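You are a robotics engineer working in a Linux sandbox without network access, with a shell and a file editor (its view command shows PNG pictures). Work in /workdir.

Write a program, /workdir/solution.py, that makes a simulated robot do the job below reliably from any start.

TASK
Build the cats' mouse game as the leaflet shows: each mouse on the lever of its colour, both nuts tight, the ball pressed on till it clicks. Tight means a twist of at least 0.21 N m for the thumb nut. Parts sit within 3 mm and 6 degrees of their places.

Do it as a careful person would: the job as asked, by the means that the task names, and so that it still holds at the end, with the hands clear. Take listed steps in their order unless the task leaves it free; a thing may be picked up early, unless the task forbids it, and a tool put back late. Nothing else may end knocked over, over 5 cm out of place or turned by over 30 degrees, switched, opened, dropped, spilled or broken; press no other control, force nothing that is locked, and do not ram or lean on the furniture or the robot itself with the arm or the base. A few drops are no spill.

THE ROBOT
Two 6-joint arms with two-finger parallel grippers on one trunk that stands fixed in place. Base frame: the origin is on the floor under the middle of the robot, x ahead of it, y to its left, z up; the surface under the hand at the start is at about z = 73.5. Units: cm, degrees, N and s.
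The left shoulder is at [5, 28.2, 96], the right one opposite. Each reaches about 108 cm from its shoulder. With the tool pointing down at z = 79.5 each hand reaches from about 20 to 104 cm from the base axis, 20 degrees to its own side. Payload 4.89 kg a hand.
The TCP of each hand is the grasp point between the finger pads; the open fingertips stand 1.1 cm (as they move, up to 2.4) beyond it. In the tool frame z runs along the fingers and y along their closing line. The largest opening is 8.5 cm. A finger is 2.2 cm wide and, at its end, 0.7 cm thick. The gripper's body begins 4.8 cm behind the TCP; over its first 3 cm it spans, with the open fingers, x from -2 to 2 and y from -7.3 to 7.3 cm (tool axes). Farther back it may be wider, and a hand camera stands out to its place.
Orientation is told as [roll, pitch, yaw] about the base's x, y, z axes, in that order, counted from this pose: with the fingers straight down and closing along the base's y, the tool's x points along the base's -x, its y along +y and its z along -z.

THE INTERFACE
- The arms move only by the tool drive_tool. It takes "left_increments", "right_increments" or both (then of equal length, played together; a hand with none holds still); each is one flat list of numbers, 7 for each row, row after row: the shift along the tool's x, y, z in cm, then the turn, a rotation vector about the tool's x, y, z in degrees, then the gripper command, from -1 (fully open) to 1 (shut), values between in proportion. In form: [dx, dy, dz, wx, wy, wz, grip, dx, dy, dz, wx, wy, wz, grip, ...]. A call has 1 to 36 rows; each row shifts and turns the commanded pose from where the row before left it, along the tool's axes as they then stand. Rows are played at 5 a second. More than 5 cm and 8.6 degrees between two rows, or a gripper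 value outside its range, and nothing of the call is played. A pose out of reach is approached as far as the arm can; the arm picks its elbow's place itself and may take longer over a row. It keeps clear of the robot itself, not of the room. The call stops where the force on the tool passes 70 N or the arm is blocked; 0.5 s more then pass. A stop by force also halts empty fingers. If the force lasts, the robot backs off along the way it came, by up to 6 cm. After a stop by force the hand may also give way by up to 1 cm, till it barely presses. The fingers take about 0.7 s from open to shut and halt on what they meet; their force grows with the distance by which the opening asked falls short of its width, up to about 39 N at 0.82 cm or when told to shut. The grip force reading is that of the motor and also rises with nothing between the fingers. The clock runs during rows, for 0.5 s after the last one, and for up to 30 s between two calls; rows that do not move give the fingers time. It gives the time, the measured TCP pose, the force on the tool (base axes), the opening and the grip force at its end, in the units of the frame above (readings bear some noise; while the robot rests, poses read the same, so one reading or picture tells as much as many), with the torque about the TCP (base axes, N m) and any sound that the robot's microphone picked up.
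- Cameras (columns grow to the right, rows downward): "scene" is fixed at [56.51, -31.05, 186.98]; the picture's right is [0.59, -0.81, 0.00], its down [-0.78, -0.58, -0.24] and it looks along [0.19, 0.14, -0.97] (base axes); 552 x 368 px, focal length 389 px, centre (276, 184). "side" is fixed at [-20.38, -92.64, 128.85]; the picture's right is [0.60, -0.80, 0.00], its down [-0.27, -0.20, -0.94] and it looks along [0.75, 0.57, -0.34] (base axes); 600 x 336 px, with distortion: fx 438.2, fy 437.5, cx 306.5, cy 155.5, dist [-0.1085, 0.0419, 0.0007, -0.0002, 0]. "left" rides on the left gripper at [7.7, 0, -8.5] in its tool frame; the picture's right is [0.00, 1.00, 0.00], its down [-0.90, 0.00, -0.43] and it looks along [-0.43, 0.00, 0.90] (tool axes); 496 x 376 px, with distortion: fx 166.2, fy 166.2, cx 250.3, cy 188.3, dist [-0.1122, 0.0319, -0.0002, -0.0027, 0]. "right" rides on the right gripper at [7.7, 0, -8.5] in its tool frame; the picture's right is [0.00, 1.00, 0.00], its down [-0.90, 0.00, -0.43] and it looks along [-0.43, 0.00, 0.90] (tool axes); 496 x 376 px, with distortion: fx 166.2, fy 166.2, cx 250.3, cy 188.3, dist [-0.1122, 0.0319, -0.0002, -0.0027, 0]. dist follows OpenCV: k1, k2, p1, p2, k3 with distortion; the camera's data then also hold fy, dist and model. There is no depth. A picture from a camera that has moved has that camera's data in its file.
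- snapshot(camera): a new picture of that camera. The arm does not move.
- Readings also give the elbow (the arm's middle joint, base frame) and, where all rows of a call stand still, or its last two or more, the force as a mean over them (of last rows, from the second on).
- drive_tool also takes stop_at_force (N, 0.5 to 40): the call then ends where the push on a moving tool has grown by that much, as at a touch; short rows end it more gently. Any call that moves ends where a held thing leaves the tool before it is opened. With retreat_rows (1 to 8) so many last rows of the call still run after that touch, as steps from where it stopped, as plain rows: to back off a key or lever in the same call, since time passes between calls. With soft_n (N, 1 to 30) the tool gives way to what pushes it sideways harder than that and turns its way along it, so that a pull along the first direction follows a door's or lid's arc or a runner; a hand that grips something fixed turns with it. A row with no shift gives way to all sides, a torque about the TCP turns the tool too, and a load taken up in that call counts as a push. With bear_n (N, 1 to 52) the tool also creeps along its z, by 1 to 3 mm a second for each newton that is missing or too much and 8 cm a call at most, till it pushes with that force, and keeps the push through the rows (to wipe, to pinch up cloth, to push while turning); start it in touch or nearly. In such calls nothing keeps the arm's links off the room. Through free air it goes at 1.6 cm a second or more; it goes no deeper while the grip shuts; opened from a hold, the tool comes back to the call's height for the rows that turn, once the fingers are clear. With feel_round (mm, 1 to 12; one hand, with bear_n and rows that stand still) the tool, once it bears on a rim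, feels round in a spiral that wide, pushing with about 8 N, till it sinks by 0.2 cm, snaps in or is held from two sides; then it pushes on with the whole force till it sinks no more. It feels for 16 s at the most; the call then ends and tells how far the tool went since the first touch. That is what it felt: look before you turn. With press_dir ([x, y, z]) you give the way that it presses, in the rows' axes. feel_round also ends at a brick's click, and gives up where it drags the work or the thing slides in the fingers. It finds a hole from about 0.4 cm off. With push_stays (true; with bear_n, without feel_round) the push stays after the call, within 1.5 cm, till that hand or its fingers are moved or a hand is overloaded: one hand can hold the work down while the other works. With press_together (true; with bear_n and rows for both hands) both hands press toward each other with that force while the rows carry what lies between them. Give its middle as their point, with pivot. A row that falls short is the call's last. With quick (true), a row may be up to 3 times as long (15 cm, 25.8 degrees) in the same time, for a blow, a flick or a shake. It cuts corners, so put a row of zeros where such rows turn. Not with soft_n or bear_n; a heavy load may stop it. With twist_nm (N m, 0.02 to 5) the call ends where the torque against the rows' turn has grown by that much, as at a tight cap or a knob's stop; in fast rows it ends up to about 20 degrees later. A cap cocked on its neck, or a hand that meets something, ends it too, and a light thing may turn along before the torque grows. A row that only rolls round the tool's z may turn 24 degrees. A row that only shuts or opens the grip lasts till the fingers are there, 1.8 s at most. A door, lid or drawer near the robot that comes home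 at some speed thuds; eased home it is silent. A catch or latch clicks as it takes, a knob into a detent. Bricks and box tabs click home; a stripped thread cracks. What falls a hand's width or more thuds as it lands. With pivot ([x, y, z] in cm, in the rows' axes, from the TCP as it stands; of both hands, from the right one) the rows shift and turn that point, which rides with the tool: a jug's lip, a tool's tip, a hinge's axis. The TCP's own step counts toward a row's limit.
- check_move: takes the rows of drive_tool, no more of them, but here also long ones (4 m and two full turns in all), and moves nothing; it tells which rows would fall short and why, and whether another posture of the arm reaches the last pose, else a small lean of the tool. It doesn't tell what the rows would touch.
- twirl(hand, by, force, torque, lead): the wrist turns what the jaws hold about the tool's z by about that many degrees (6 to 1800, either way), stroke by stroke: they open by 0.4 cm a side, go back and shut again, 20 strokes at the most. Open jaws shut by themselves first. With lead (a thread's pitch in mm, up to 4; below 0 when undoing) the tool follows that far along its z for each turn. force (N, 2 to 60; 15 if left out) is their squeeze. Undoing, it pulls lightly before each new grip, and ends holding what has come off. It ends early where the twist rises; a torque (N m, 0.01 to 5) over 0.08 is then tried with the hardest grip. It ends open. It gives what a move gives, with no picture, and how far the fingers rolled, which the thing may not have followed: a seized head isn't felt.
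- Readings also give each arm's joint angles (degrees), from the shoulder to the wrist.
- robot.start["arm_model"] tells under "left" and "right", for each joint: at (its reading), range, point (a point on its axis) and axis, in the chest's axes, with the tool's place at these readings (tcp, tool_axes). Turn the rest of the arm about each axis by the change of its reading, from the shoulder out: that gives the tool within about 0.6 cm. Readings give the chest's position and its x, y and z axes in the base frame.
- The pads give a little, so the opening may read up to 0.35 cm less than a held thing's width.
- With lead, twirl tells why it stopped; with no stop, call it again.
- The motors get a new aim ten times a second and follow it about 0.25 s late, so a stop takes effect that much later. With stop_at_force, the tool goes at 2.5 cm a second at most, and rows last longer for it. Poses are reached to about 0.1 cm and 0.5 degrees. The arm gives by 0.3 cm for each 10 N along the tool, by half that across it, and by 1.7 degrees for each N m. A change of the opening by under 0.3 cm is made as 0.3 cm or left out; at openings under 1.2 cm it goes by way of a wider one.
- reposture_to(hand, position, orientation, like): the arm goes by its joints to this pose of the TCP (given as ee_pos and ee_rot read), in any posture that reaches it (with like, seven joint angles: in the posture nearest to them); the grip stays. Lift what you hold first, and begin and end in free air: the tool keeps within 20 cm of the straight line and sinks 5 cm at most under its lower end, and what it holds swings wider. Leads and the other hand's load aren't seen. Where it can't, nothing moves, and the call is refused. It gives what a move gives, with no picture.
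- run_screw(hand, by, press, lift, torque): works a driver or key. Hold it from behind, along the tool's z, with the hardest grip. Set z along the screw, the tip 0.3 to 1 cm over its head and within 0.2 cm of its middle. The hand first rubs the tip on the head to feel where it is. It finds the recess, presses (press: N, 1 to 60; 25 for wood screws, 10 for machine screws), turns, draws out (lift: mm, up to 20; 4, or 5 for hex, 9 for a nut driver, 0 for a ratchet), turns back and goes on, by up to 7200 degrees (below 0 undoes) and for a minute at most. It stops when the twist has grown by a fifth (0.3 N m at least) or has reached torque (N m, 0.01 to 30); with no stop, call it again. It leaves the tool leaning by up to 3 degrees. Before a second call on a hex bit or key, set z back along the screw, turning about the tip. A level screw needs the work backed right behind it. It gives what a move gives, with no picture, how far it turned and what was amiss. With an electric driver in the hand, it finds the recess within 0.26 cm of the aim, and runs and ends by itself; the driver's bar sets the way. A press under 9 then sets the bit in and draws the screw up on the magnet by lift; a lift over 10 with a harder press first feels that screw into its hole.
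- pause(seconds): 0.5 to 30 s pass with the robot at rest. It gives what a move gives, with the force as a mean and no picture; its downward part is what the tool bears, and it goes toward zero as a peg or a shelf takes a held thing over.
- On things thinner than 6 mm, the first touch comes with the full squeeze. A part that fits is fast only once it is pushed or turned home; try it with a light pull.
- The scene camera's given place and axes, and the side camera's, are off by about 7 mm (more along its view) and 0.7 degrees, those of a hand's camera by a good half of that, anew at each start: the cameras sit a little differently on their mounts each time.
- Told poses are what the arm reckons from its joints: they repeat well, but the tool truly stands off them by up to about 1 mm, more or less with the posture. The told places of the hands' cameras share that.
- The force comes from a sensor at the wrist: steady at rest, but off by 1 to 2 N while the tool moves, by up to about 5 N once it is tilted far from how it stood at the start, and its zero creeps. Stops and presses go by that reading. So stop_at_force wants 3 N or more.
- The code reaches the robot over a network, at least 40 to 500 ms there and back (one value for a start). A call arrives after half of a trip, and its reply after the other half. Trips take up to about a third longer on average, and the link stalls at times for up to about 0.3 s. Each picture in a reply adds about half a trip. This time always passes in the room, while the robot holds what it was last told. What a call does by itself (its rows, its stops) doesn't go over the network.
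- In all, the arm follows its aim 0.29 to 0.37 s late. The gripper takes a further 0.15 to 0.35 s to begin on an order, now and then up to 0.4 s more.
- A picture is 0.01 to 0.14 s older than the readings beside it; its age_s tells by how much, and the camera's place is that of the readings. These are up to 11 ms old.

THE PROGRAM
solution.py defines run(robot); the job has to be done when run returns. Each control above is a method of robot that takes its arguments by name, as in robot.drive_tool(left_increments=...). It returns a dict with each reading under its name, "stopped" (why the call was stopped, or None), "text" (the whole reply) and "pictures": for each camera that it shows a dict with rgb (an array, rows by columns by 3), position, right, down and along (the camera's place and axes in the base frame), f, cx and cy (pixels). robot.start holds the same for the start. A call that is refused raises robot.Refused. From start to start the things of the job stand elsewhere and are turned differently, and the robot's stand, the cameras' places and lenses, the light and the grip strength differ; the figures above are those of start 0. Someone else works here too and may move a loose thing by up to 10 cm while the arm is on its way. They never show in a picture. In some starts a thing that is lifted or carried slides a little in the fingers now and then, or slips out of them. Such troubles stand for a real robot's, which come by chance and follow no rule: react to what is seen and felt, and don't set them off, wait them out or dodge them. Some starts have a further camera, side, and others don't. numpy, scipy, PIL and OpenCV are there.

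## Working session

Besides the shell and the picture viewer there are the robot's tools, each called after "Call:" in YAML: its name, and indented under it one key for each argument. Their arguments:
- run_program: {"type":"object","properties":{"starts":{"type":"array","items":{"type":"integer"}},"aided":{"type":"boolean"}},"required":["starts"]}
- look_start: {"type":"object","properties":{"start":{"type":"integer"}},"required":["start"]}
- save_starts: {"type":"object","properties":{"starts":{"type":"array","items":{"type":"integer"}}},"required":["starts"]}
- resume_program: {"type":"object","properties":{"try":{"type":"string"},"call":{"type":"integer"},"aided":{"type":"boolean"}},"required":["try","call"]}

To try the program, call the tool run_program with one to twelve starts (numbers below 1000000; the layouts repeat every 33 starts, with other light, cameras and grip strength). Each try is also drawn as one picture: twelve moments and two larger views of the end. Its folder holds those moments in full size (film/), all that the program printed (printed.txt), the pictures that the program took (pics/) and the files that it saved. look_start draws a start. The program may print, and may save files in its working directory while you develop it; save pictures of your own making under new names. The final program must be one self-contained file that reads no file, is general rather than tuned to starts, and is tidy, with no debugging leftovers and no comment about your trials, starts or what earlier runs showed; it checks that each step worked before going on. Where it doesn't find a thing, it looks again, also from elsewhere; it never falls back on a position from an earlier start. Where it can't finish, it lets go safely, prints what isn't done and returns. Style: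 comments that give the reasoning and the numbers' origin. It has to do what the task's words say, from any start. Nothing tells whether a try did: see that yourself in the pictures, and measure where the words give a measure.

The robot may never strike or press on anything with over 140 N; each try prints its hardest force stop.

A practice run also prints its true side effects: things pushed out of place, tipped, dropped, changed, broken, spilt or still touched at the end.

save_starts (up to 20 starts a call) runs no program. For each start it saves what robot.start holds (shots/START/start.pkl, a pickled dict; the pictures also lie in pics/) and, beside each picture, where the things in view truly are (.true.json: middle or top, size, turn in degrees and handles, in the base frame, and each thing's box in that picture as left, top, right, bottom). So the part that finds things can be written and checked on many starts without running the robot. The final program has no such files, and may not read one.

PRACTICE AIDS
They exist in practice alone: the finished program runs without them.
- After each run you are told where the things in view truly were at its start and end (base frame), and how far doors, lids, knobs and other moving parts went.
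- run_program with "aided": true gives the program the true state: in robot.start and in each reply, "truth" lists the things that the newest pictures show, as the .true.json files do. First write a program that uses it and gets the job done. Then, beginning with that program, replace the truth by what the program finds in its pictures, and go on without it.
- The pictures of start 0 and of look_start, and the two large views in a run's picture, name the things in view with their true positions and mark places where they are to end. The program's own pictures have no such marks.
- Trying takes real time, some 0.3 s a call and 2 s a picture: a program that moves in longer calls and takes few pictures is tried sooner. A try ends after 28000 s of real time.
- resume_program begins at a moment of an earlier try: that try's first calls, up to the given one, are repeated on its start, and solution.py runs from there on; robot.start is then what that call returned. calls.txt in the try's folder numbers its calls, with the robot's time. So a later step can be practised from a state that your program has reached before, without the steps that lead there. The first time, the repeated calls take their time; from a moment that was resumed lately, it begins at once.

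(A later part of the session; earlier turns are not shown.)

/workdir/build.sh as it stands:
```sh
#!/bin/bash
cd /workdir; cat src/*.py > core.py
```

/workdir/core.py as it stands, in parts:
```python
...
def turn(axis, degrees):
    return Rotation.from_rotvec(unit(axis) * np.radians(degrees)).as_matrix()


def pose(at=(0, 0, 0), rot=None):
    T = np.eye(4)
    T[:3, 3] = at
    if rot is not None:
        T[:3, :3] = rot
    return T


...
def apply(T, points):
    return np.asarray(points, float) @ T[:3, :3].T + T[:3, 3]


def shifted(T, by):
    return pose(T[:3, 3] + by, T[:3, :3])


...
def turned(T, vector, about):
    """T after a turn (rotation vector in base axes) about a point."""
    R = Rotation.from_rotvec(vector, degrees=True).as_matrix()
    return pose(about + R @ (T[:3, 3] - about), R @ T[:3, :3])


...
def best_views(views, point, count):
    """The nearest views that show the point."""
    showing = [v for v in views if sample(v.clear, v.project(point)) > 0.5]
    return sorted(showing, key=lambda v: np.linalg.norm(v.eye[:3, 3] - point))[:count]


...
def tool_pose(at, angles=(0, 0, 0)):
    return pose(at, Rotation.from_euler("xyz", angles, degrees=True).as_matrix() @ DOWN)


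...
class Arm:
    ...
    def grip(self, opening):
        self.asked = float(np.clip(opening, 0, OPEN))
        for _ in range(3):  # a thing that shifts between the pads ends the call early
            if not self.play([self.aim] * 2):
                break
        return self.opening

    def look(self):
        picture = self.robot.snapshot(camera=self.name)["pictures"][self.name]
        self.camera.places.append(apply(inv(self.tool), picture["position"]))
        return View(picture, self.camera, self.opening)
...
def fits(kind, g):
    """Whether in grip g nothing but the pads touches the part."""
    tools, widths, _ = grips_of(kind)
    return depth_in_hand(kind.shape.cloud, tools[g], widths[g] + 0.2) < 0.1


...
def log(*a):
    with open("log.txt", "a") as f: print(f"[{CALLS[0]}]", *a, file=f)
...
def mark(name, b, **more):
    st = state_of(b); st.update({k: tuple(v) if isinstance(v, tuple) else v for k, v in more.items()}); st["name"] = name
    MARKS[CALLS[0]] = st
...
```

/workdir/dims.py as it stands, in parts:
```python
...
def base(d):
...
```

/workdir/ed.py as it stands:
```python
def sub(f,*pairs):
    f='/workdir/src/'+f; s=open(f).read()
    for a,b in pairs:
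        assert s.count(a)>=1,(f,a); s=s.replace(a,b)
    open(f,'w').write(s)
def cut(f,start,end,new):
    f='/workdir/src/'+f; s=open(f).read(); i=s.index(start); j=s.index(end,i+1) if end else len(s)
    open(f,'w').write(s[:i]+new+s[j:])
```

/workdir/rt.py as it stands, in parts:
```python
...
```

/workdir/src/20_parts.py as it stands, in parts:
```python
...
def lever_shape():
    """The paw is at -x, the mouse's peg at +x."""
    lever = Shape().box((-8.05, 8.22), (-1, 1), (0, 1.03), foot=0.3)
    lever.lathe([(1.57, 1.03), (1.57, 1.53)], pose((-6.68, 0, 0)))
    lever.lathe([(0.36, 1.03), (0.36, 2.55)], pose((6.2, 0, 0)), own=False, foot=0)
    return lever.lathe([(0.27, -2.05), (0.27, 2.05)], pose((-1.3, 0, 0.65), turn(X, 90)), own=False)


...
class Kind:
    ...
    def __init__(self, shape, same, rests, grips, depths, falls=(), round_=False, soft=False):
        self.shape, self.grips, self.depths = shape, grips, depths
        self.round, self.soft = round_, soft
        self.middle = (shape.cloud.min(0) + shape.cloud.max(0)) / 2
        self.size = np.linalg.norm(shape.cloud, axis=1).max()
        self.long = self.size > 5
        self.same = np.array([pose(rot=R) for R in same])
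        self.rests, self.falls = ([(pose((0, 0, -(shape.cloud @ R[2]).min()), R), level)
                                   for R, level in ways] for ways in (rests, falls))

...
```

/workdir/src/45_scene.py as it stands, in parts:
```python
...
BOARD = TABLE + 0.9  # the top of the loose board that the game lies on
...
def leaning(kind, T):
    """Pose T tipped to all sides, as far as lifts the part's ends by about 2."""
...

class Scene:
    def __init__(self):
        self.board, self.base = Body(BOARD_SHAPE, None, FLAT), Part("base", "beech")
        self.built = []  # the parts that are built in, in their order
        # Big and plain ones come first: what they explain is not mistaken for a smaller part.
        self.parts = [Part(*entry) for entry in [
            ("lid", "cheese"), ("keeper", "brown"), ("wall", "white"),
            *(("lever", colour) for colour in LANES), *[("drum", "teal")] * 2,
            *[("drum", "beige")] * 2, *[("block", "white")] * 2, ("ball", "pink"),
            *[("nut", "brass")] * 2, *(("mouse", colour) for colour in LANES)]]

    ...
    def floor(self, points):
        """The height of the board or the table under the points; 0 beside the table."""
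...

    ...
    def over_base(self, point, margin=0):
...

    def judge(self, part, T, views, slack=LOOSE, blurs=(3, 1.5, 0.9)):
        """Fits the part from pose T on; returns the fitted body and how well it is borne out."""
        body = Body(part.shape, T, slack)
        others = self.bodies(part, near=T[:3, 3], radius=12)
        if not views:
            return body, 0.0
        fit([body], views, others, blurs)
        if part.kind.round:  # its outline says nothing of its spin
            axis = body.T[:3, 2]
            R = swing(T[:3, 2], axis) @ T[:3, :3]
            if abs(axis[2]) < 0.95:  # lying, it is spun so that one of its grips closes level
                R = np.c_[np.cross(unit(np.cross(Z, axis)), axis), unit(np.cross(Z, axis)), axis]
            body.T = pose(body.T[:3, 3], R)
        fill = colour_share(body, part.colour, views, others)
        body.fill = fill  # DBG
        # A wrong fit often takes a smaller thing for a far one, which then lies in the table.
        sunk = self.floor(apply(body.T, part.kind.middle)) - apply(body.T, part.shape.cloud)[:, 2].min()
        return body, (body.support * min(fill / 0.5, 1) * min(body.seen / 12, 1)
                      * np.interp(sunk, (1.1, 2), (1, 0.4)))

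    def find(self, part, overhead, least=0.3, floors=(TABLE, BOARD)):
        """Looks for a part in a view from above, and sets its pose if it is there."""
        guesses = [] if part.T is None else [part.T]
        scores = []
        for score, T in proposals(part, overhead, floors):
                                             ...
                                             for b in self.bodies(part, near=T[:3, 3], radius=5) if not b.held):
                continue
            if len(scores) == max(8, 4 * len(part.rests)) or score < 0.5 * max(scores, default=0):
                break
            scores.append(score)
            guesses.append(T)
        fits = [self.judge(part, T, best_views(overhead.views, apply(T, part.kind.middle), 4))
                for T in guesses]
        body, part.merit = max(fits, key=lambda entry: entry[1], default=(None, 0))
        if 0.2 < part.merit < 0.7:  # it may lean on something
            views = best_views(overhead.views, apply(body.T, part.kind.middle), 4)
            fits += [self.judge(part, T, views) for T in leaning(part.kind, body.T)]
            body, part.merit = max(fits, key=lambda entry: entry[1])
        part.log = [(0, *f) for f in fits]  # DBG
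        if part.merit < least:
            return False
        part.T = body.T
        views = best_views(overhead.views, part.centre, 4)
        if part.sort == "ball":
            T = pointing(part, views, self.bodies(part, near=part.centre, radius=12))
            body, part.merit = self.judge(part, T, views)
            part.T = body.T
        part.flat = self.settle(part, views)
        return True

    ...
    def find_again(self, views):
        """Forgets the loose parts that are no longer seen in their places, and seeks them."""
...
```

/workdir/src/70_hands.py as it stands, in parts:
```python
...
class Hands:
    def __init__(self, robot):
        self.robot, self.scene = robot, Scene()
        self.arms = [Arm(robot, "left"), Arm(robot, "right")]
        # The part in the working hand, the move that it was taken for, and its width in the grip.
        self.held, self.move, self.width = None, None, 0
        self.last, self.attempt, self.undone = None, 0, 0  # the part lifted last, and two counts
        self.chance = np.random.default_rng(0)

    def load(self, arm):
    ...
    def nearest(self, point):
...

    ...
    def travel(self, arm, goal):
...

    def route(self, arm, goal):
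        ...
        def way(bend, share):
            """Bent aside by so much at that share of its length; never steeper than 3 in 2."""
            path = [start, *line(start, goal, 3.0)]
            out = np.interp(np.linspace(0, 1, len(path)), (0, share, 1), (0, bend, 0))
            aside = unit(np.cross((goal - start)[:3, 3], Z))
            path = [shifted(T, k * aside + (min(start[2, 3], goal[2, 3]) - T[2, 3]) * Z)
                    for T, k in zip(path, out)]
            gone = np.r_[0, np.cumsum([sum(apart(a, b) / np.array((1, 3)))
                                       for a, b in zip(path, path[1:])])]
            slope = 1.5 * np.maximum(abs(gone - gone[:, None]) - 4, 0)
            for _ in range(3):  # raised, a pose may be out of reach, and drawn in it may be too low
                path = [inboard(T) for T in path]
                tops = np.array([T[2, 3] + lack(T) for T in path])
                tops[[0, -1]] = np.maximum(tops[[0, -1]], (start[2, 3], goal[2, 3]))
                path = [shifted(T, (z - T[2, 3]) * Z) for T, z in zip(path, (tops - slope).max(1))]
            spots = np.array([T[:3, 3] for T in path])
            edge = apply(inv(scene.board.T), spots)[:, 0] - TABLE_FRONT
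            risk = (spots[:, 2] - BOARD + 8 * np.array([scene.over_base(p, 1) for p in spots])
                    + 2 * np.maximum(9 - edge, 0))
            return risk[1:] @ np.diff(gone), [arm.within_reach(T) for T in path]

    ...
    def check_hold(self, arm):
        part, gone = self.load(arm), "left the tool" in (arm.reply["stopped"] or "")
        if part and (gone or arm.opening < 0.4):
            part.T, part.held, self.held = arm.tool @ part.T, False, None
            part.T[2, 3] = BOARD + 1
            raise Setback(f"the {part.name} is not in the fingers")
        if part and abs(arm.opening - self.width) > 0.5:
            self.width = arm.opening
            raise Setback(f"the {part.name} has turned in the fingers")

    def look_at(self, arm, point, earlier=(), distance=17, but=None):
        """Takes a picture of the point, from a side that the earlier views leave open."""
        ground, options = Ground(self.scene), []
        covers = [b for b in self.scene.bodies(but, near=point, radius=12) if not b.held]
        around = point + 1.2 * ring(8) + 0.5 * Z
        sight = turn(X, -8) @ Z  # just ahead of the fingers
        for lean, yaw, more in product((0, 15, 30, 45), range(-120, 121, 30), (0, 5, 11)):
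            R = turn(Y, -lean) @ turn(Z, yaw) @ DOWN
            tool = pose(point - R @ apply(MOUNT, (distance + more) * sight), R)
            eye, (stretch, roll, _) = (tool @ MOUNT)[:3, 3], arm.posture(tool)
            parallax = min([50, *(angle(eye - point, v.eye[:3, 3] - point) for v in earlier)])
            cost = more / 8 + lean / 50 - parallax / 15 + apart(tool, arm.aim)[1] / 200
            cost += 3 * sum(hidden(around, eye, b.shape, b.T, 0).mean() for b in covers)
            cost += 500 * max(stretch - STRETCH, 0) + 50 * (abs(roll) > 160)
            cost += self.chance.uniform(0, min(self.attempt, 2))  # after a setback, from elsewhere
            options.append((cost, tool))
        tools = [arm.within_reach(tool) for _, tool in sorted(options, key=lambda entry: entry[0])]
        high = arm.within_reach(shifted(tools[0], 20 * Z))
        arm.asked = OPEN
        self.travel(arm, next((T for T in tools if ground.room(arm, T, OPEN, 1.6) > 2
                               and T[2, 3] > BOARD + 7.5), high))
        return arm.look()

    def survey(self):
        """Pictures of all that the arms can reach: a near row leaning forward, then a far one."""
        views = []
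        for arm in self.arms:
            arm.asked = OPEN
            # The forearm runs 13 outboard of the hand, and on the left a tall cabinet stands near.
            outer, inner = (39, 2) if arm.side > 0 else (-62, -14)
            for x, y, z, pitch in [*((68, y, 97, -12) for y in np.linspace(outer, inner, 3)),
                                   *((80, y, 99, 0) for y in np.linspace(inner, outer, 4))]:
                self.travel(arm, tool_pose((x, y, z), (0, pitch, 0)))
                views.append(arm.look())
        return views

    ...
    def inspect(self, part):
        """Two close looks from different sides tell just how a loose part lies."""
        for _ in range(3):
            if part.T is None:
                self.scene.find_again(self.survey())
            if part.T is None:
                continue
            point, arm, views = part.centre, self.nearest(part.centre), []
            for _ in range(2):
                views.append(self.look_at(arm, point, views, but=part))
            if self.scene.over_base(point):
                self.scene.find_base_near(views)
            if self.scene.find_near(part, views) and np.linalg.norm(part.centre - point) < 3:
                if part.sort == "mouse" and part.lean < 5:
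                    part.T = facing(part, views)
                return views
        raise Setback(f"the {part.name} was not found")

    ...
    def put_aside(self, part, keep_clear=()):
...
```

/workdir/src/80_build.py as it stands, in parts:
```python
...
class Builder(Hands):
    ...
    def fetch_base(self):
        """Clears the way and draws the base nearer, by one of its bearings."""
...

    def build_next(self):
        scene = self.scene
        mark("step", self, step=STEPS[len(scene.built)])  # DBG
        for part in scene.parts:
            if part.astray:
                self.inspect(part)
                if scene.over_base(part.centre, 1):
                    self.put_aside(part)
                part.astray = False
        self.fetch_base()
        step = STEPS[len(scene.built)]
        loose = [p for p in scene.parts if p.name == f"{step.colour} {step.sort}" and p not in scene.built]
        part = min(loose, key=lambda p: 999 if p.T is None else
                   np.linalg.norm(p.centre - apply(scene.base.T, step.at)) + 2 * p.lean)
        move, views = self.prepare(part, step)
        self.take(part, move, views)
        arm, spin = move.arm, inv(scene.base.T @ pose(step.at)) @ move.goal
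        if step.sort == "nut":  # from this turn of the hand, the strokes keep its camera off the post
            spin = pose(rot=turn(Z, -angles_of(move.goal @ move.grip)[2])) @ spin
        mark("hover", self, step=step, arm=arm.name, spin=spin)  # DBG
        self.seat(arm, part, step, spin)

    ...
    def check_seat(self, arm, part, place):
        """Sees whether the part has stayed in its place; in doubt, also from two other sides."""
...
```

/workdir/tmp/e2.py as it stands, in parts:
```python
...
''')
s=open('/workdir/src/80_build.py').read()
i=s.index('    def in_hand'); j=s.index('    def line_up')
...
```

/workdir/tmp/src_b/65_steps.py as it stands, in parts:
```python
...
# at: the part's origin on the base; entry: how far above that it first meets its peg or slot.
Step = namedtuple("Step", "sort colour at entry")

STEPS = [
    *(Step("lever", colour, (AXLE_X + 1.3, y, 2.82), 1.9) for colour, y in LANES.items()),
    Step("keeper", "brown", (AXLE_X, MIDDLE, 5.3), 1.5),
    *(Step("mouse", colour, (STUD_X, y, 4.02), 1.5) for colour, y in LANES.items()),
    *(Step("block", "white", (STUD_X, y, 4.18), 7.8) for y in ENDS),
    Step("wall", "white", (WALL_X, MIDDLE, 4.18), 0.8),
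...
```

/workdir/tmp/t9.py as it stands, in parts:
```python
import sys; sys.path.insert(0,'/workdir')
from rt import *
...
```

```bash
cd /workdir; cp -r src tmp/src_c; cat > tmp/e8.py <<'E'
import sys; sys.path.insert(0,'/workdir')
from ed import *
sub('src/20_parts.py',
("pose((-1.3, 0, 0.65), turn(X, 90))","pose((-1.3, 0, 0.6), turn(X, 90))"),
("""        self.long = self.size > 5
""","""        self.long = self.size > 5
        self.thinnest = min(*np.ptp(shape.cloud, axis=0), *(width for *_, width in grips))
"""))
sub('src/45_scene.py',
("""class Scene:
    def __init__(self):
""",'''def jiggled(kind, T, chance):
    """Pose T, changed at random by about as much as one edge may be mistaken for the next."""
    spans = np.ptp(kind.shape.cloud, axis=0)
    tips = np.degrees(0.6 / np.hypot(np.roll(spans, 1), np.roll(spans, 2)))
    T = turned(T, T[:3, :3] @ chance.normal(0, tips), apply(T, kind.middle))
    return shifted(T, chance.normal(0, 0.2, 3))


class Scene:
    def __init__(self):
        self.chance = np.random.default_rng(0)
'''),
("""        body, part.merit = max(fits, key=lambda entry: entry[1], default=(None, 0))
        if 0.2 < part.merit < 0.7:  # it may lean on something
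            views = best_views(overhead.views, apply(body.T, part.kind.middle), 4)
            fits += [self.judge(part, T, views) for T in leaning(part.kind, body.T)]
            body, part.merit = max(fits, key=lambda entry: entry[1])
""","""        body, part.merit = max(fits, key=lambda entry: entry[1], default=(None, 0))
        if 0.2 < part.merit < 0.7 + 0.1 * part.astray:  # it may lean on something
            views = best_views(overhead.views, apply(body.T, part.kind.middle), 4)
            fits += [self.judge(part, T, views) for T in leaning(part.kind, body.T)]
            for k in range(36 * part.astray):  # in odd poses, the fit catches on wrong edges
                T = sorted(fits, key=lambda entry: -entry[1])[k % min(len(fits), 6 - k // 7)][0].T
                fits.append(self.judge(part, jiggled(part.kind, T, self.chance), views,
                                       blurs=(2, 1.5, 0.9)))
            body, part.merit = max(fits, key=lambda entry: entry[1])
"""))
sub('src/70_hands.py',
("        self.chance = np.random.default_rng(0)\n",""),
("cost += self.chance.uniform(0, min(self.attempt, 2))","cost += self.scene.chance.uniform(0, min(self.attempt, 2))"),
("""        if part and (gone or arm.opening < 0.4):
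            part.T, part.held, self.held = arm.tool @ part.T, False, None
            part.T[2, 3] = BOARD + 1
""","""        if part and (gone or arm.opening < part.kind.thinnest - 0.55):
            part.T, part.held, self.held = arm.tool @ part.T, False, None
            part.T[2, 3] = BOARD + 1
            arm.grip(min(self.move.wide, self.move.release))  # they may have shut on the game
"""),
("""                self.travel(arm, tool_pose((x, y, z), (0, pitch, 0)))
                views.append(arm.look())
""","""                # After a setback the pictures are taken from a little elsewhere.
                inward = self.scene.chance.uniform(0, 4 * min(self.attempt, 2))
                self.travel(arm, tool_pose((x, y - arm.side * inward, z), (0, pitch, 0)))
                views.append(arm.look())
"""),
('''        for _ in range(3):
            if part.T is None:
                self.scene.find_again(self.survey())
            if part.T is None:
                continue
            point, arm, views = part.centre, self.nearest(part.centre), []
            for _ in range(2):
''','''        for _ in range(3):
            if part.T is None:
                self.scene.find_again(self.survey())
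            if part.T is None:
                break
            point, arm, views = part.centre, self.nearest(part.centre), []
            for _ in range(2 + part.astray):
'''),
('"""Two close looks from different sides tell','"""Close looks from different sides tell'))
sub('src/65_steps.py',
('Step = namedtuple("Step", "sort colour at entry")','Step = namedtuple("Step", "sort colour at entry")'))
sub('src/80_build.py',
('''    def build_next(self):
        scene = self.scene
        mark("step", self, step=STEPS[len(scene.built)])  # DBG
        for part in scene.parts:
            if part.astray:
                self.inspect(part)
                if scene.over_base(part.centre, 1):
                    self.put_aside(part)
                part.astray = False
        self.fetch_base()
        step = STEPS[len(scene.built)]
        loose = [p for p in scene.parts if p.name == f"{step.colour} {step.sort}" and p not in scene.built]
''','''    def fell_in(self, part, step):
        """Whether a part that slipped out right over its seat has fallen into it."""
        scene, seat = self.scene, self.scene.base.T @ pose(step.at)
        point = apply(seat, part.kind.middle)
        if (part.name != f"{step.colour} {step.sort}" or part.sort in ("mouse", "nut", "ball")
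                or part.T is None or np.linalg.norm((part.centre - point)[:2]) > 2):
            return False
        arm, part.T = self.nearest(point), seat
        view = self.look_at(arm, point, but=part)
        merit = scene.judge(part, seat, [view], (0.2, 0.2, 0.1, 1, 1, 1))[1]
        log("fell in?", part.name, merit)  # DBG
        if merit > 0.5:
            with suppress(Setback):
                self.check_seat(arm, part, pose(step.at))
        return part in scene.built

    def build_next(self):
        scene = self.scene
        mark("step", self, step=STEPS[len(scene.built)])  # DBG
        for part in scene.parts:
            if part.astray:
                if not self.fell_in(part, STEPS[len(scene.built)]):
                    self.inspect(part)
                    if scene.over_base(part.centre, 1):
                        self.put_aside(part)
                part.astray = False
        self.fetch_base()
        step = STEPS[len(scene.built)]
        loose = [p for p in scene.parts
                 if p.name == f"{step.colour} {step.sort}" and p not in scene.built]
'''))
E
python3 tmp/e8.py && ./build.sh && python3 tmp/t9.py
```

```text
Traceback (most recent call last):
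  File "/workdir/tmp/e8.py", line 3, in <module>
    sub('src/20_parts.py',
    ~~~^^^^^^^^^^^^^^^^^^^
  File "/workdir/ed.py", line 2, in sub
    f='/workdir/src/'+f; s=open(f).read()
                           ~~~~^^^
FileNotFoundError: [Errno 2] No such file or directory: '/workdir/src/src/20_parts.py'
```

```bash
cd /workdir; sed -i "s#sub('src/#sub('#" tmp/e8.py; python3 tmp/e8.py && ./build.sh && python3 tmp/t9.py
```

```text
(149, 151) state [79.53 19.47 76.05] {'name': 'red lever', 'centre': [79.5, 19.6, 76.0], 'size': [4.2, 16.6, 2.7], 'yaw': 72.0, 'tilt': 112, 'foot_top_z': [72.8, 79.3]}
   True 6.1s (array([79.67, 19.51, 76.01]), 120, np.float64(0.67), False) [0.67, 0.65, 0.64, 0.64, 0.64]
   daring
   7.1s ['left'] ('left', np.float64(10.1), np.float64(1.05), array([-31.,  14., -10.]), '->', array([73., 24., 85.]), array([-0.4, -0.6,  0.7]), array([ 47.,  18., 162.]), True)
   direct right 1.1
(159, 161) state [81.8  20.03 76.06] {'name': 'red lever', 'centre': [79.5, 19.6, 76.0], 'size': [4.2, 16.6, 2.7], 'yaw': 74.0, 'tilt': 115, 'foot_top_z': [72.8, 79.2]}
   True 5.9s (array([79.64, 19.69, 75.95]), 117, np.float64(0.8), False) [0.8, 0.8, 0.79, 0.79, 0.79]
   daring
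   4.9s ['left'] ('left', np.float64(9.8), np.float64(1.05), array([-28.,  14., -10.]), '->', array([73., 24., 85.]), array([-0.4, -0.6,  0.7]), array([ 47.,  18., 162.]), True)
   direct right 1.1
(257, 259) state [83.76 20.07 75.71] {'name': 'red lever', 'centre': [82.0, 18.9, 75.6], 'size': [4.2, 16.6, 2.7], 'yaw': 76.0, 'tilt': 132, 'foot_top_z': [73.0, 78.3]}
   True 5.8s (array([82.11, 18.98, 75.68]), 96, np.float64(0.68), False) [0.68, 0.68, 0.68, 0.68, 0.68]
   4.2s ['left', 'right'] ('right', np.float64(5.1), np.float64(1.05), array([ -6., -28.,  -9.]), '->', array([74., 24., 85.]), array([0. , 0.7, 0.7]), array([45.,  0.,  0.]), True)
   direct left 0.2
```

```bash
cd /workdir; cat > tmp/e9.py <<'E'
import sys; sys.path.insert(0,'/workdir')
from ed import *
sub('45_scene.py',
("""        # A wrong fit often takes a smaller thing for a far one, which then lies in the table.
        sunk = self.floor(apply(body.T, part.kind.middle)) - apply(body.T, part.shape.cloud)[:, 2].min()
        return body, (body.support * min(fill / 0.5, 1) * min(body.seen / 12, 1)
                      * np.interp(sunk, (1.1, 2), (1, 0.4)))
""","""        # A wrong fit often takes a smaller thing for a far one, which then lies in the table.
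        # A part that is astray is seen from close by, where heights are surer.
        sunk = self.sunk(part, body.T) + 0.8 * part.astray
        return body, (body.support * min(fill / 0.5, 1) * min(body.seen / 12, 1)
                      * np.interp(sunk, (1.1, 2), (1, 0.4)))

    def sunk(self, part, T):
        return max(self.floor(apply(T, part.kind.middle)) - apply(T, part.shape.cloud)[:, 2].min(), 0)
"""),
("""                fits.append(self.judge(part, jiggled(part.kind, T, self.chance), views,
                                       blurs=(2, 1.5, 0.9)))
""","""                T = jiggled(part.kind, shifted(T, self.sunk(part, T) * Z), self.chance)
                fits.append(self.judge(part, T, views, blurs=(2, 1.5, 0.9)))
"""))
E
python3 tmp/e9.py && ./build.sh && python3 tmp/t9.py | grep -A1 state | cut -c1-200
```

```text
(149, 151) state [79.53 19.47 76.05] {'name': 'red lever', 'centre': [79.5, 19.6, 76.0], 'size': [4.2, 16.6, 2.7], 'yaw': 72.0, 'tilt': 112, 'foot_top_z': [72.8, 79.3]}
   True 6.0s (array([79.67, 19.51, 76.01]), 120, np.float64(0.66), False) [0.66, 0.66, 0.65, 0.65, 0.65]
--
(159, 161) state [81.8  20.03 76.06] {'name': 'red lever', 'centre': [79.5, 19.6, 76.0], 'size': [4.2, 16.6, 2.7], 'yaw': 74.0, 'tilt': 115, 'foot_top_z': [72.8, 79.2]}
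   True 6.9s (array([79.63, 19.69, 75.95]), 117, np.float64(0.8), False) [0.8, 0.8, 0.8, 0.8, 0.8]
--
(257, 259) state [83.76 20.07 75.71] {'name': 'red lever', 'centre': [82.0, 18.9, 75.6], 'size': [4.2, 16.6, 2.7], 'yaw': 76.0, 'tilt': 132, 'foot_top_z': [73.0, 78.3]}
   True 5.9s (array([82.21, 18.85, 76.08]), 94, np.float64(0.69), False) [0.69, 0.68, 0.68, 0.68, 0.68]
```

```bash
cd /workdir; ./build.sh; cp core.py solution.py; python3 -c "import solution"
```

```text
(no output)
```

Call:
run_program:
  starts: [35,36,37,39,43,44]
  aided: true

```text
start 35: the program ran to its end; ended at 1959 s after 749 calls; force stops 0; side effects: none; picture: runs/033_start35/film.png
truly, at the start (base frame, cm): beech base middle [93.7, -3.0, 83.8], turned -90.0 degrees; red lever middle [96.0, 28.8, 75.7], turned -90.0 degrees; red mouse middle [68.1, -46.1, 75.7], turned -65.0 degrees; yellow lever middle [96.0, 21.3, 75.7], turned -90.0 degrees; yellow mouse middle [69.6, 23.3, 75.7], turned -158.0 degrees; green lever middle [96.0, -27.3, 75.7], turned -90.0 degrees; green mouse middle [81.2, -39.0, 76.6], turned -95.0 degrees; blue lever middle [96.0, -34.8, 75.7], turned -90.0 degrees; blue mouse middle [93.9, 46.1, 75.7], turned -136.0 degrees; keeper bar middle [93.8, 38.1, 75.0], turned 1.0 degrees; back wall middle [93.0, -42.5, 77.1], turned 0.0 degrees; side block middle [73.9, 14.8, 77.1], turned 0.0 degrees; side block middle [79.4, 14.8, 77.1], turned 0.0 degrees; cheese lid middle [77.1, -3.6, 75.0], turned -90.0 degrees; beige sisal drum middle [75.5, 50.6, 75.5], turned -163.0 degrees; teal sisal drum middle [70.5, -23.8, 76.2], turned -133.0 degrees
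truly, at the end (base frame, cm): beech base middle [76.5, -3.3, 83.7], turned -92.0 degrees; red lever middle [75.3, 8.7, 78.5], turned -92.0 degrees; red mouse middle [81.5, 8.5, 80.7], turned -93.0 degrees; yellow lever middle [75.2, 3.8, 78.5], turned -92.0 degrees; yellow mouse middle [81.3, 3.6, 80.7], turned -91.0 degrees; green lever middle [75.0, -1.2, 78.5], turned -92.0 degrees; green mouse middle [81.1, -1.4, 80.7], turned -88.0 degrees; blue lever middle [74.8, -6.3, 78.5], turned -92.0 degrees; blue mouse middle [80.9, -6.6, 80.7], turned -90.0 degrees; keeper bar middle [73.7, 1.3, 79.5], turned -92.0 degrees; back wall middle [85.3, 1.0, 78.7], turned 88.0 degrees; side block middle [81.6, 12.4, 78.6], turned -92.0 degrees; side block middle [80.9, -10.2, 78.6], turned -92.0 degrees; cheese lid middle [81.2, 1.0, 82.0], turned -92.0 degrees; beige sisal drum middle [74.0, -17.2, 85.7], turned 179.0 degrees; teal sisal drum middle [74.1, -17.2, 81.7], turned -107.0 degrees
Setback: the red mouse is not where it was.
Setback: the yellow mouse is not where it was.
Setback: the blue mouse does not go in.
The game is built.

start 36: the program ran to its end; ended at 1580 s after 604 calls; force stops 0; side effects: none; picture: runs/033_start36/film.png
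truly, at the start (base frame, cm): beech base middle [88.7, -13.0, 83.8], turned -90.0 degrees; red lever middle [91.0, 18.8, 75.7], turned -90.0 degrees; red mouse middle [64.1, -20.3, 75.7], turned -164.0 degrees; yellow lever middle [91.0, 11.3, 75.7], turned -90.0 degrees; yellow mouse middle [70.4, 23.4, 76.6], turned -116.0 degrees; green lever middle [91.0, -37.3, 75.7], turned -90.0 degrees; green mouse middle [77.0, -44.9, 76.6], turned -94.0 degrees; blue lever middle [91.0, -44.8, 75.7], turned -90.0 degrees; blue mouse middle [78.2, 11.3, 76.6], turned -90.0 degrees; keeper bar middle [88.0, 26.5, 75.0], turned 0.0 degrees; back wall middle [88.0, -52.5, 77.1], turned 0.0 degrees; side block middle [64.2, -13.6, 76.8], turned -62.0 degrees; side block middle [74.4, 4.8, 77.1], turned 0.0 degrees; cheese lid middle [72.1, -13.6, 75.0], turned -90.0 degrees; beige sisal drum middle [64.0, 19.1, 76.0], turned 171.0 degrees; teal sisal drum middle [64.2, -32.6, 76.0], turned -21.0 degrees
truly, at the end (base frame, cm): beech base middle [81.0, -13.2, 83.8], turned -90.0 degrees; red lever middle [79.3, -1.2, 78.6], turned -90.0 degrees; red mouse middle [85.4, -1.2, 80.7], turned -89.0 degrees; yellow lever middle [79.3, -6.2, 78.6], turned -90.0 degrees; yellow mouse middle [85.5, -6.2, 80.7], turned -88.0 degrees; green lever middle [79.2, -11.1, 78.6], turned -90.0 degrees; green mouse middle [85.4, -11.2, 80.7], turned -87.0 degrees; blue lever middle [79.3, -16.1, 78.6], turned -90.0 degrees; blue mouse middle [85.5, -16.1, 80.7], turned -88.0 degrees; keeper bar middle [78.0, -8.7, 79.7], turned -90.0 degrees; back wall middle [89.5, -8.7, 78.6], turned 90.0 degrees; side block middle [85.4, -19.9, 78.6], turned 90.0 degrees; side block middle [85.4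, 2.7, 78.6], turned -90.0 degrees; cheese lid middle [85.5, -8.7, 82.0], turned -90.0 degrees; beige sisal drum middle [78.9, -27.1, 85.9], turned 156.0 degrees; teal sisal drum middle [78.8, -27.2, 81.9], turned -35.0 degrees
The game is built.

start 37: the program ran to its end; ended at 2682 s after 1099 calls; force stops 0; side effects: mg side1 on the floor; picture: runs/033_start37/film.png
truly, at the start (base frame, cm): beech base middle [88.7, 2.0, 83.8], turned -90.0 degrees; red lever middle [91.0, 33.8, 75.7], turned -90.0 degrees; red mouse middle [78.2, -22.3, 76.6], turned -90.0 degrees; yellow lever middle [91.0, 26.3, 75.7], turned -90.0 degrees; yellow mouse middle [81.0, 46.1, 76.6], turned -17.0 degrees; green lever middle [91.0, -22.3, 75.7], turned -90.0 degrees; green mouse middle [71.3, -40.3, 76.6], turned -119.0 degrees; blue lever middle [91.0, -29.8, 75.7], turned -90.0 degrees; blue mouse middle [75.5, 46.6, 76.6], turned 126.0 degrees; keeper bar middle [88.0, 41.5, 75.0], turned 0.0 degrees; back wall middle [90.0, -34.7, 77.1], turned -3.0 degrees; side block middle [61.4, -12.9, 74.7], turned -165.0 degrees; side block middle [74.4, 19.8, 77.1], turned 0.0 degrees; cheese lid middle [72.1, 1.4, 75.0], turned -90.0 degrees; beige sisal drum middle [65.1, 36.8, 76.1], turned -158.0 degrees; teal sisal drum middle [67.9, -24.6, 76.4], turned 94.0 degrees
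truly, at the end (base frame, cm): beech base middle [80.0, 2.0, 83.8], turned -90.0 degrees; red lever middle [78.3, 13.9, 78.6], turned -90.0 degrees; red mouse middle [84.5, 13.9, 80.7], turned -88.0 degrees; yellow lever middle [78.3, 9.0, 78.6], turned -90.0 degrees; yellow mouse middle [84.4, 8.9, 80.7], turned -92.0 degrees; green lever middle [78.3, 4.0, 78.6], turned -90.0 degrees; green mouse middle [84.4, 4.0, 80.7], turned -89.0 degrees; blue lever middle [78.3, -0.9, 78.6], turned -90.0 degrees; blue mouse middle [84.5, -0.9, 80.7], turned -91.0 degrees; keeper bar middle [77.0, 6.4, 79.7], turned -90.0 degrees; back wall middle [93.8, -54.1, 76.2], turned 30.0 degrees; side block middle [56.9, -48.5, 1.2], turned -157.0 degrees; side block middle [84.5, 17.8, 78.6], turned 90.0 degrees; cheese lid middle [77.8, 63.8, 74.1], turned 0.0 degrees; beige sisal drum middle [65.0, 36.8, 76.1], turned -158.0 degrees; teal sisal drum middle [67.9, -24.6, 76.4], turned 94.0 degrees
Setback: the yellow lever is not in the fingers.
Setback: the white block is not in the fingers.
Setback: the white block is not in the fingers.
Setback: the white block was not found.
Setback: the white block was not found.
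Setback: the white block was not found.
Setback: the white block was not found.
Setback: the white block was not found.
Setback: the white block was not found.
Setback: the white block was not found.
Stopped, as there were too many setbacks. Not built in: white block, white wall, cheese lid, brass nut, brass nut, beige drum, teal drum, beige drum, teal drum, pink ball

start 39: the program ran to its end; ended at 1731 s after 610 calls; force stops 0; side effects: none; picture: runs/033_start39/film.png
truly, at the start (base frame, cm): beech base middle [88.7, -18.0, 83.8], turned -90.0 degrees; red lever middle [91.0, 13.8, 75.7], turned -90.0 degrees; red mouse middle [62.7, -30.0, 75.7], turned -22.0 degrees; yellow lever middle [91.0, 6.3, 75.7], turned -90.0 degrees; yellow mouse middle [88.6, 31.1, 75.7], turned 34.0 degrees; green lever middle [91.0, -42.3, 75.7], turned -90.0 degrees; green mouse middle [78.2, -48.3, 76.6], turned -90.0 degrees; blue lever middle [91.0, -49.8, 75.7], turned -90.0 degrees; blue mouse middle [64.0, 5.3, 75.7], turned -120.0 degrees; keeper bar middle [82.3, 30.7, 74.8], turned -98.0 degrees; back wall middle [88.0, -57.5, 77.1], turned 0.0 degrees; side block middle [64.0, -23.6, 76.2], turned 7.0 degrees; side block middle [74.4, -0.2, 77.1], turned 0.0 degrees; cheese lid middle [72.1, -18.6, 75.0], turned -90.0 degrees; beige sisal drum middle [64.7, 33.1, 75.5], turned -87.0 degrees; teal sisal drum middle [66.6, -38.0, 76.4], turned 11.0 degrees
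truly, at the end (base frame, cm): beech base middle [82.4, -17.9, 83.8], turned -90.0 degrees; red lever middle [80.6, -6.0, 78.6], turned -89.0 degrees; red mouse middle [86.8, -5.9, 80.7], turned -89.0 degrees; yellow lever middle [80.6, -11.0, 78.6], turned -90.0 degrees; yellow mouse middle [86.8, -11.0, 80.7], turned -89.0 degrees; green lever middle [80.7, -15.9, 78.6], turned -90.0 degrees; green mouse middle [86.9, -15.9, 80.7], turned -89.0 degrees; blue lever middle [80.7, -20.8, 78.6], turned -89.0 degrees; blue mouse middle [86.8, -20.8, 80.7], turned -89.0 degrees; keeper bar middle [79.4, -13.4, 79.7], turned 91.0 degrees; back wall middle [90.9, -13.3, 78.6], turned 91.0 degrees; side block middle [86.9, -24.6, 78.6], turned 90.0 degrees; side block middle [86.7, -2.0, 78.6], turned 91.0 degrees; cheese lid middle [86.9, -13.3, 82.0], turned -89.0 degrees; beige sisal drum middle [80.5, -32.0, 85.9], turned -133.0 degrees; teal sisal drum middle [80.4, -31.9, 81.9], turned 27.0 degrees
The game is built.

start 43: the program ran to its end; ended at 1566 s after 601 calls; force stops 0; side effects: none; picture: runs/033_start43/film.png
truly, at the start (base frame, cm): beech base middle [88.7, -18.0, 83.8], turned -90.0 degrees; red lever middle [91.0, 13.8, 75.7], turned -90.0 degrees; red mouse middle [64.1, -43.0, 75.7], turned -118.0 degrees; yellow lever middle [91.0, 6.3, 75.7], turned -90.0 degrees; yellow mouse middle [74.3, 16.1, 76.6], turned -163.0 degrees; green lever middle [91.0, -42.3, 75.7], turned -90.0 degrees; green mouse middle [78.2, -48.3, 76.6], turned -90.0 degrees; blue lever middle [91.0, -49.8, 75.7], turned -90.0 degrees; blue mouse middle [79.2, 17.9, 76.6], turned -14.0 degrees; keeper bar middle [78.8, 24.8, 75.0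], turned -10.0 degrees; back wall middle [91.1, -60.6, 77.1], turned -165.0 degrees; side block middle [60.8, 1.0, 74.7], turned -13.0 degrees; side block middle [63.8, 12.8, 76.2], turned 176.0 degrees; cheese lid middle [72.1, -18.6, 75.0], turned -90.0 degrees; beige sisal drum middle [71.0, 8.0, 76.4], turned -90.0 degrees; teal sisal drum middle [63.4, -20.7, 75.5], turned 157.0 degrees
truly, at the end (base frame, cm): beech base middle [82.0, -18.2, 83.8], turned -90.0 degrees; red lever middle [80.3, -6.3, 78.6], turned -90.0 degrees; red mouse middle [86.4, -6.2, 80.7], turned -90.0 degrees; yellow lever middle [80.3, -11.2, 78.6], turned -89.0 degrees; yellow mouse middle [86.5, -11.1, 80.7], turned -90.0 degrees; green lever middle [80.3, -16.2, 78.6], turned -90.0 degrees; green mouse middle [86.5, -16.2, 80.7], turned -90.0 degrees; blue lever middle [80.3, -21.2, 78.6], turned -90.0 degrees; blue mouse middle [86.6, -21.1, 80.7], turned -88.0 degrees; keeper bar middle [79.0, -13.7, 79.7], turned -90.0 degrees; back wall middle [90.5, -13.7, 78.6], turned -90.0 degrees; side block middle [86.6, -25.0, 78.6], turned 90.0 degrees; side block middle [86.4, -2.4, 78.6], turned -90.0 degrees; cheese lid middle [86.5, -13.6, 82.0], turned 90.0 degrees; beige sisal drum middle [80.0, -32.2, 85.9], turned -119.0 degrees; teal sisal drum middle [80.0, -32.2, 81.9], turned 142.0 degrees
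Setback: the cheese lid is not where it was.
The game is built.

start 44: the program ran to its end; ended at 1579 s after 592 calls; force stops 0; side effects: none; picture: runs/033_start44/film.png
truly, at the start (base frame, cm): beech base middle [88.7, -13.0, 83.8], turned -90.0 degrees; red lever middle [91.0, 18.8, 75.7], turned -90.0 degrees; red mouse middle [78.3, -33.7, 76.6], turned 8.0 degrees; yellow lever middle [91.0, 11.3, 75.7], turned -90.0 degrees; yellow mouse middle [80.7, 34.4, 75.7], turned -147.0 degrees; green lever middle [91.0, -37.3, 75.7], turned -90.0 degrees; green mouse middle [76.3, -46.5, 76.6], turned -121.0 degrees; blue lever middle [91.0, -44.8, 75.7], turned -90.0 degrees; blue mouse middle [64.6, 25.3, 75.7], turned 130.0 degrees; keeper bar middle [88.0, 26.5, 75.0], turned 0.0 degrees; back wall middle [88.0, -52.5, 77.1], turned 0.0 degrees; side block middle [64.0, -12.9, 76.7], turned 61.0 degrees; side block middle [63.9, 4.5, 76.2], turned -11.0 degrees; cheese lid middle [72.1, -13.6, 75.0], turned -90.0 degrees; beige sisal drum middle [71.0, 13.0, 76.4], turned -90.0 degrees; teal sisal drum middle [71.0, -39.0, 76.4], turned -90.0 degrees
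truly, at the end (base frame, cm): beech base middle [80.8, -13.1, 83.8], turned -90.0 degrees; red lever middle [79.1, -1.2, 78.6], turned -90.0 degrees; red mouse middle [85.3, -1.3, 80.7], turned -90.0 degrees; yellow lever middle [79.1, -6.1, 78.6], turned -90.0 degrees; yellow mouse middle [85.4, -6.0, 80.7], turned -90.0 degrees; green lever middle [79.1, -11.1, 78.6], turned -90.0 degrees; green mouse middle [85.3, -11.1, 80.7], turned -90.0 degrees; blue lever middle [79.1, -16.0, 78.6], turned -89.0 degrees; blue mouse middle [85.3, -15.9, 80.7], turned -90.0 degrees; keeper bar middle [77.8, -8.6, 79.7], turned -90.0 degrees; back wall middle [89.3, -8.5, 78.6], turned 90.0 degrees; side block middle [85.3, -19.9, 78.6], turned -90.0 degrees; side block middle [85.3, 2.6, 78.6], turned -90.0 degrees; cheese lid middle [85.3, -8.5, 82.0], turned -90.0 degrees; beige sisal drum middle [78.8, -27.1, 85.9], turned -120.0 degrees; teal sisal drum middle [78.8, -27.1, 81.9], turned -75.0 degrees
The game is built.
```

```bash
cd /workdir; grep -E "SETBACK|plan |holds|take|width|set down|=====|SLID" runs/033_start37/log.txt | cut -c1-170 | sed -n '1,200p' | grep -n -E -B6 -A8 "SETBACK" | head -120
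```

```text
20-[114]    width 2.0 2.0 off [0.01 0.05 0.09] [0.18 0.18 0.34] F [-0.3  0.6  0.5] None
21-[123] ===== step ('lever', 'yellow') t=320
22-[127] holds yellow lever [90.97 26.25 75.7 ] [10.97 24.28  1.23] merit 0.86 lean 0 flat True
23-[127] plan yellow lever [90.97 26.25 75.7 ] merit 0.86 lean 0 flat True 0.0
24-[130] take yellow lever left angles [ 0.02 -0.05 -0.05] shift [-0.01 -0.    0.03] 0.1deg merit 0.93
25-[133]    width 2.0 2.0 off [ 0.06 -0.09  0.01] [ 0.18 -0.25 -0.36] F [-0.4  0.2  0.7] None
26:[135] SETBACK the yellow lever is not in the fingers
27-[139] ===== step ('lever', 'yellow') t=357
28-[155] holds yellow lever [91.82 26.3  75.71] [11.76 24.34  1.16] merit 0.75 lean 0 flat True
29-[155] plan yellow lever [91.82 26.3  75.71] merit 0.75 lean 0 flat True 2.8
30-[158] take yellow lever left angles [  0.16 -14.91  -1.21] shift [-0.    0.01  0.03] 0.2deg merit 0.93
31-[161]    width 2.0 2.0 off [ 0.02  0.   -0.03] [-0.21  0.09 -0.19] F [-1.8 -0.6  2.1] None
32-[170] ===== step ('lever', 'green') t=439
33-[175] holds green lever [ 90.9  -22.4   75.71] [ 11.02 -24.39   1.2 ] merit 0.88 lean 0 flat True
34-[175] plan green lever [ 90.9  -22.4   75.71] merit 0.88 lean 0 flat True 0.1
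--
73-[324]    SLID [ 0.12  0.02 -0.26] [ 0.19 -2.39  0.  ] 0.8 0.88
74-[332] ===== step ('block', 'white') t=828
75-[336] holds white block [89.77 51.81 76.25] [ 9.4  49.9   2.11] merit 0.96 lean 0 flat True
76-[336] plan white block [89.77 51.81 76.25] merit 0.96 lean 0 flat True 0.4
77-[339] take white block left angles [-0.01  0.06  0.2 ] shift [-0.01  0.    0.03] 0.1deg merit 0.95
78-[342]    width 5.6 5.6 off [0.03 0.02 0.04] [0.21 0.36 0.1 ] F [ 0.7  0.3 -0.3] None
79:[344] SETBACK the white block is not in the fingers
80-[348] ===== step ('block', 'white') t=869
81-[358] holds white block [89.85 51.66 76.25] [ 9.71 49.71  1.74] merit 0.94 lean 0 flat True
82-[358] plan white block [89.85 51.66 76.25] merit 0.94 lean 0 flat True 2.0
83-[361] take white block left angles [-0.    0.23 -0.54] shift [-0.01  0.01  0.03] 0.2deg merit 0.96
84-[364]    width 5.6 5.6 off [-0.05  0.02  0.05] [ 0.    0.13 -0.06] F [ 0.6  0.7 -0.1] None
85-[373] ===== step ('block', 'white') t=932
86-[378] holds white block [ 61.44 -12.95  74.71] [-18.5  -14.96   0.25] merit 0.80 lean 90 flat True
87-[378] plan white block [ 61.44 -12.95  74.71] merit 0.80 lean 90 flat True None
88-[381] take white block right angles [  0.4   55.12 115.43] shift [-0.07 -0.02  0.  ] 0.3deg merit 0.98
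89-[384]    width 5.47 5.6 off [-0.01  0.03  0.03] [-0.26  0.12  0.04] F [-0.2 -0.5 -1.6] None
90:[386] SETBACK the white block is not in the fingers
91-[391] ===== step ('block', 'white') t=986
92:[472] SETBACK the white block was not found
93-[476] ===== step ('block', 'white') t=1208
94:[584] SETBACK the white block was not found
95-[588] ===== step ('block', 'white') t=1473
96:[690] SETBACK the white block was not found
97-[694] ===== step ('block', 'white') t=1716
98-[762] holds white block [100.81  13.98  78.26] [20.86 12.06  3.92] merit 0.58 lean 87 flat False
99:[840] SETBACK the white block was not found
100-[844] ===== step ('block', 'white') t=2074
101:[886] SETBACK the white block was not found
102-[890] ===== step ('block', 'white') t=2190
103:[992] SETBACK the white block was not found
104-[996] ===== step ('block', 'white') t=2440
105:[1098] SETBACK the white block was not found
```

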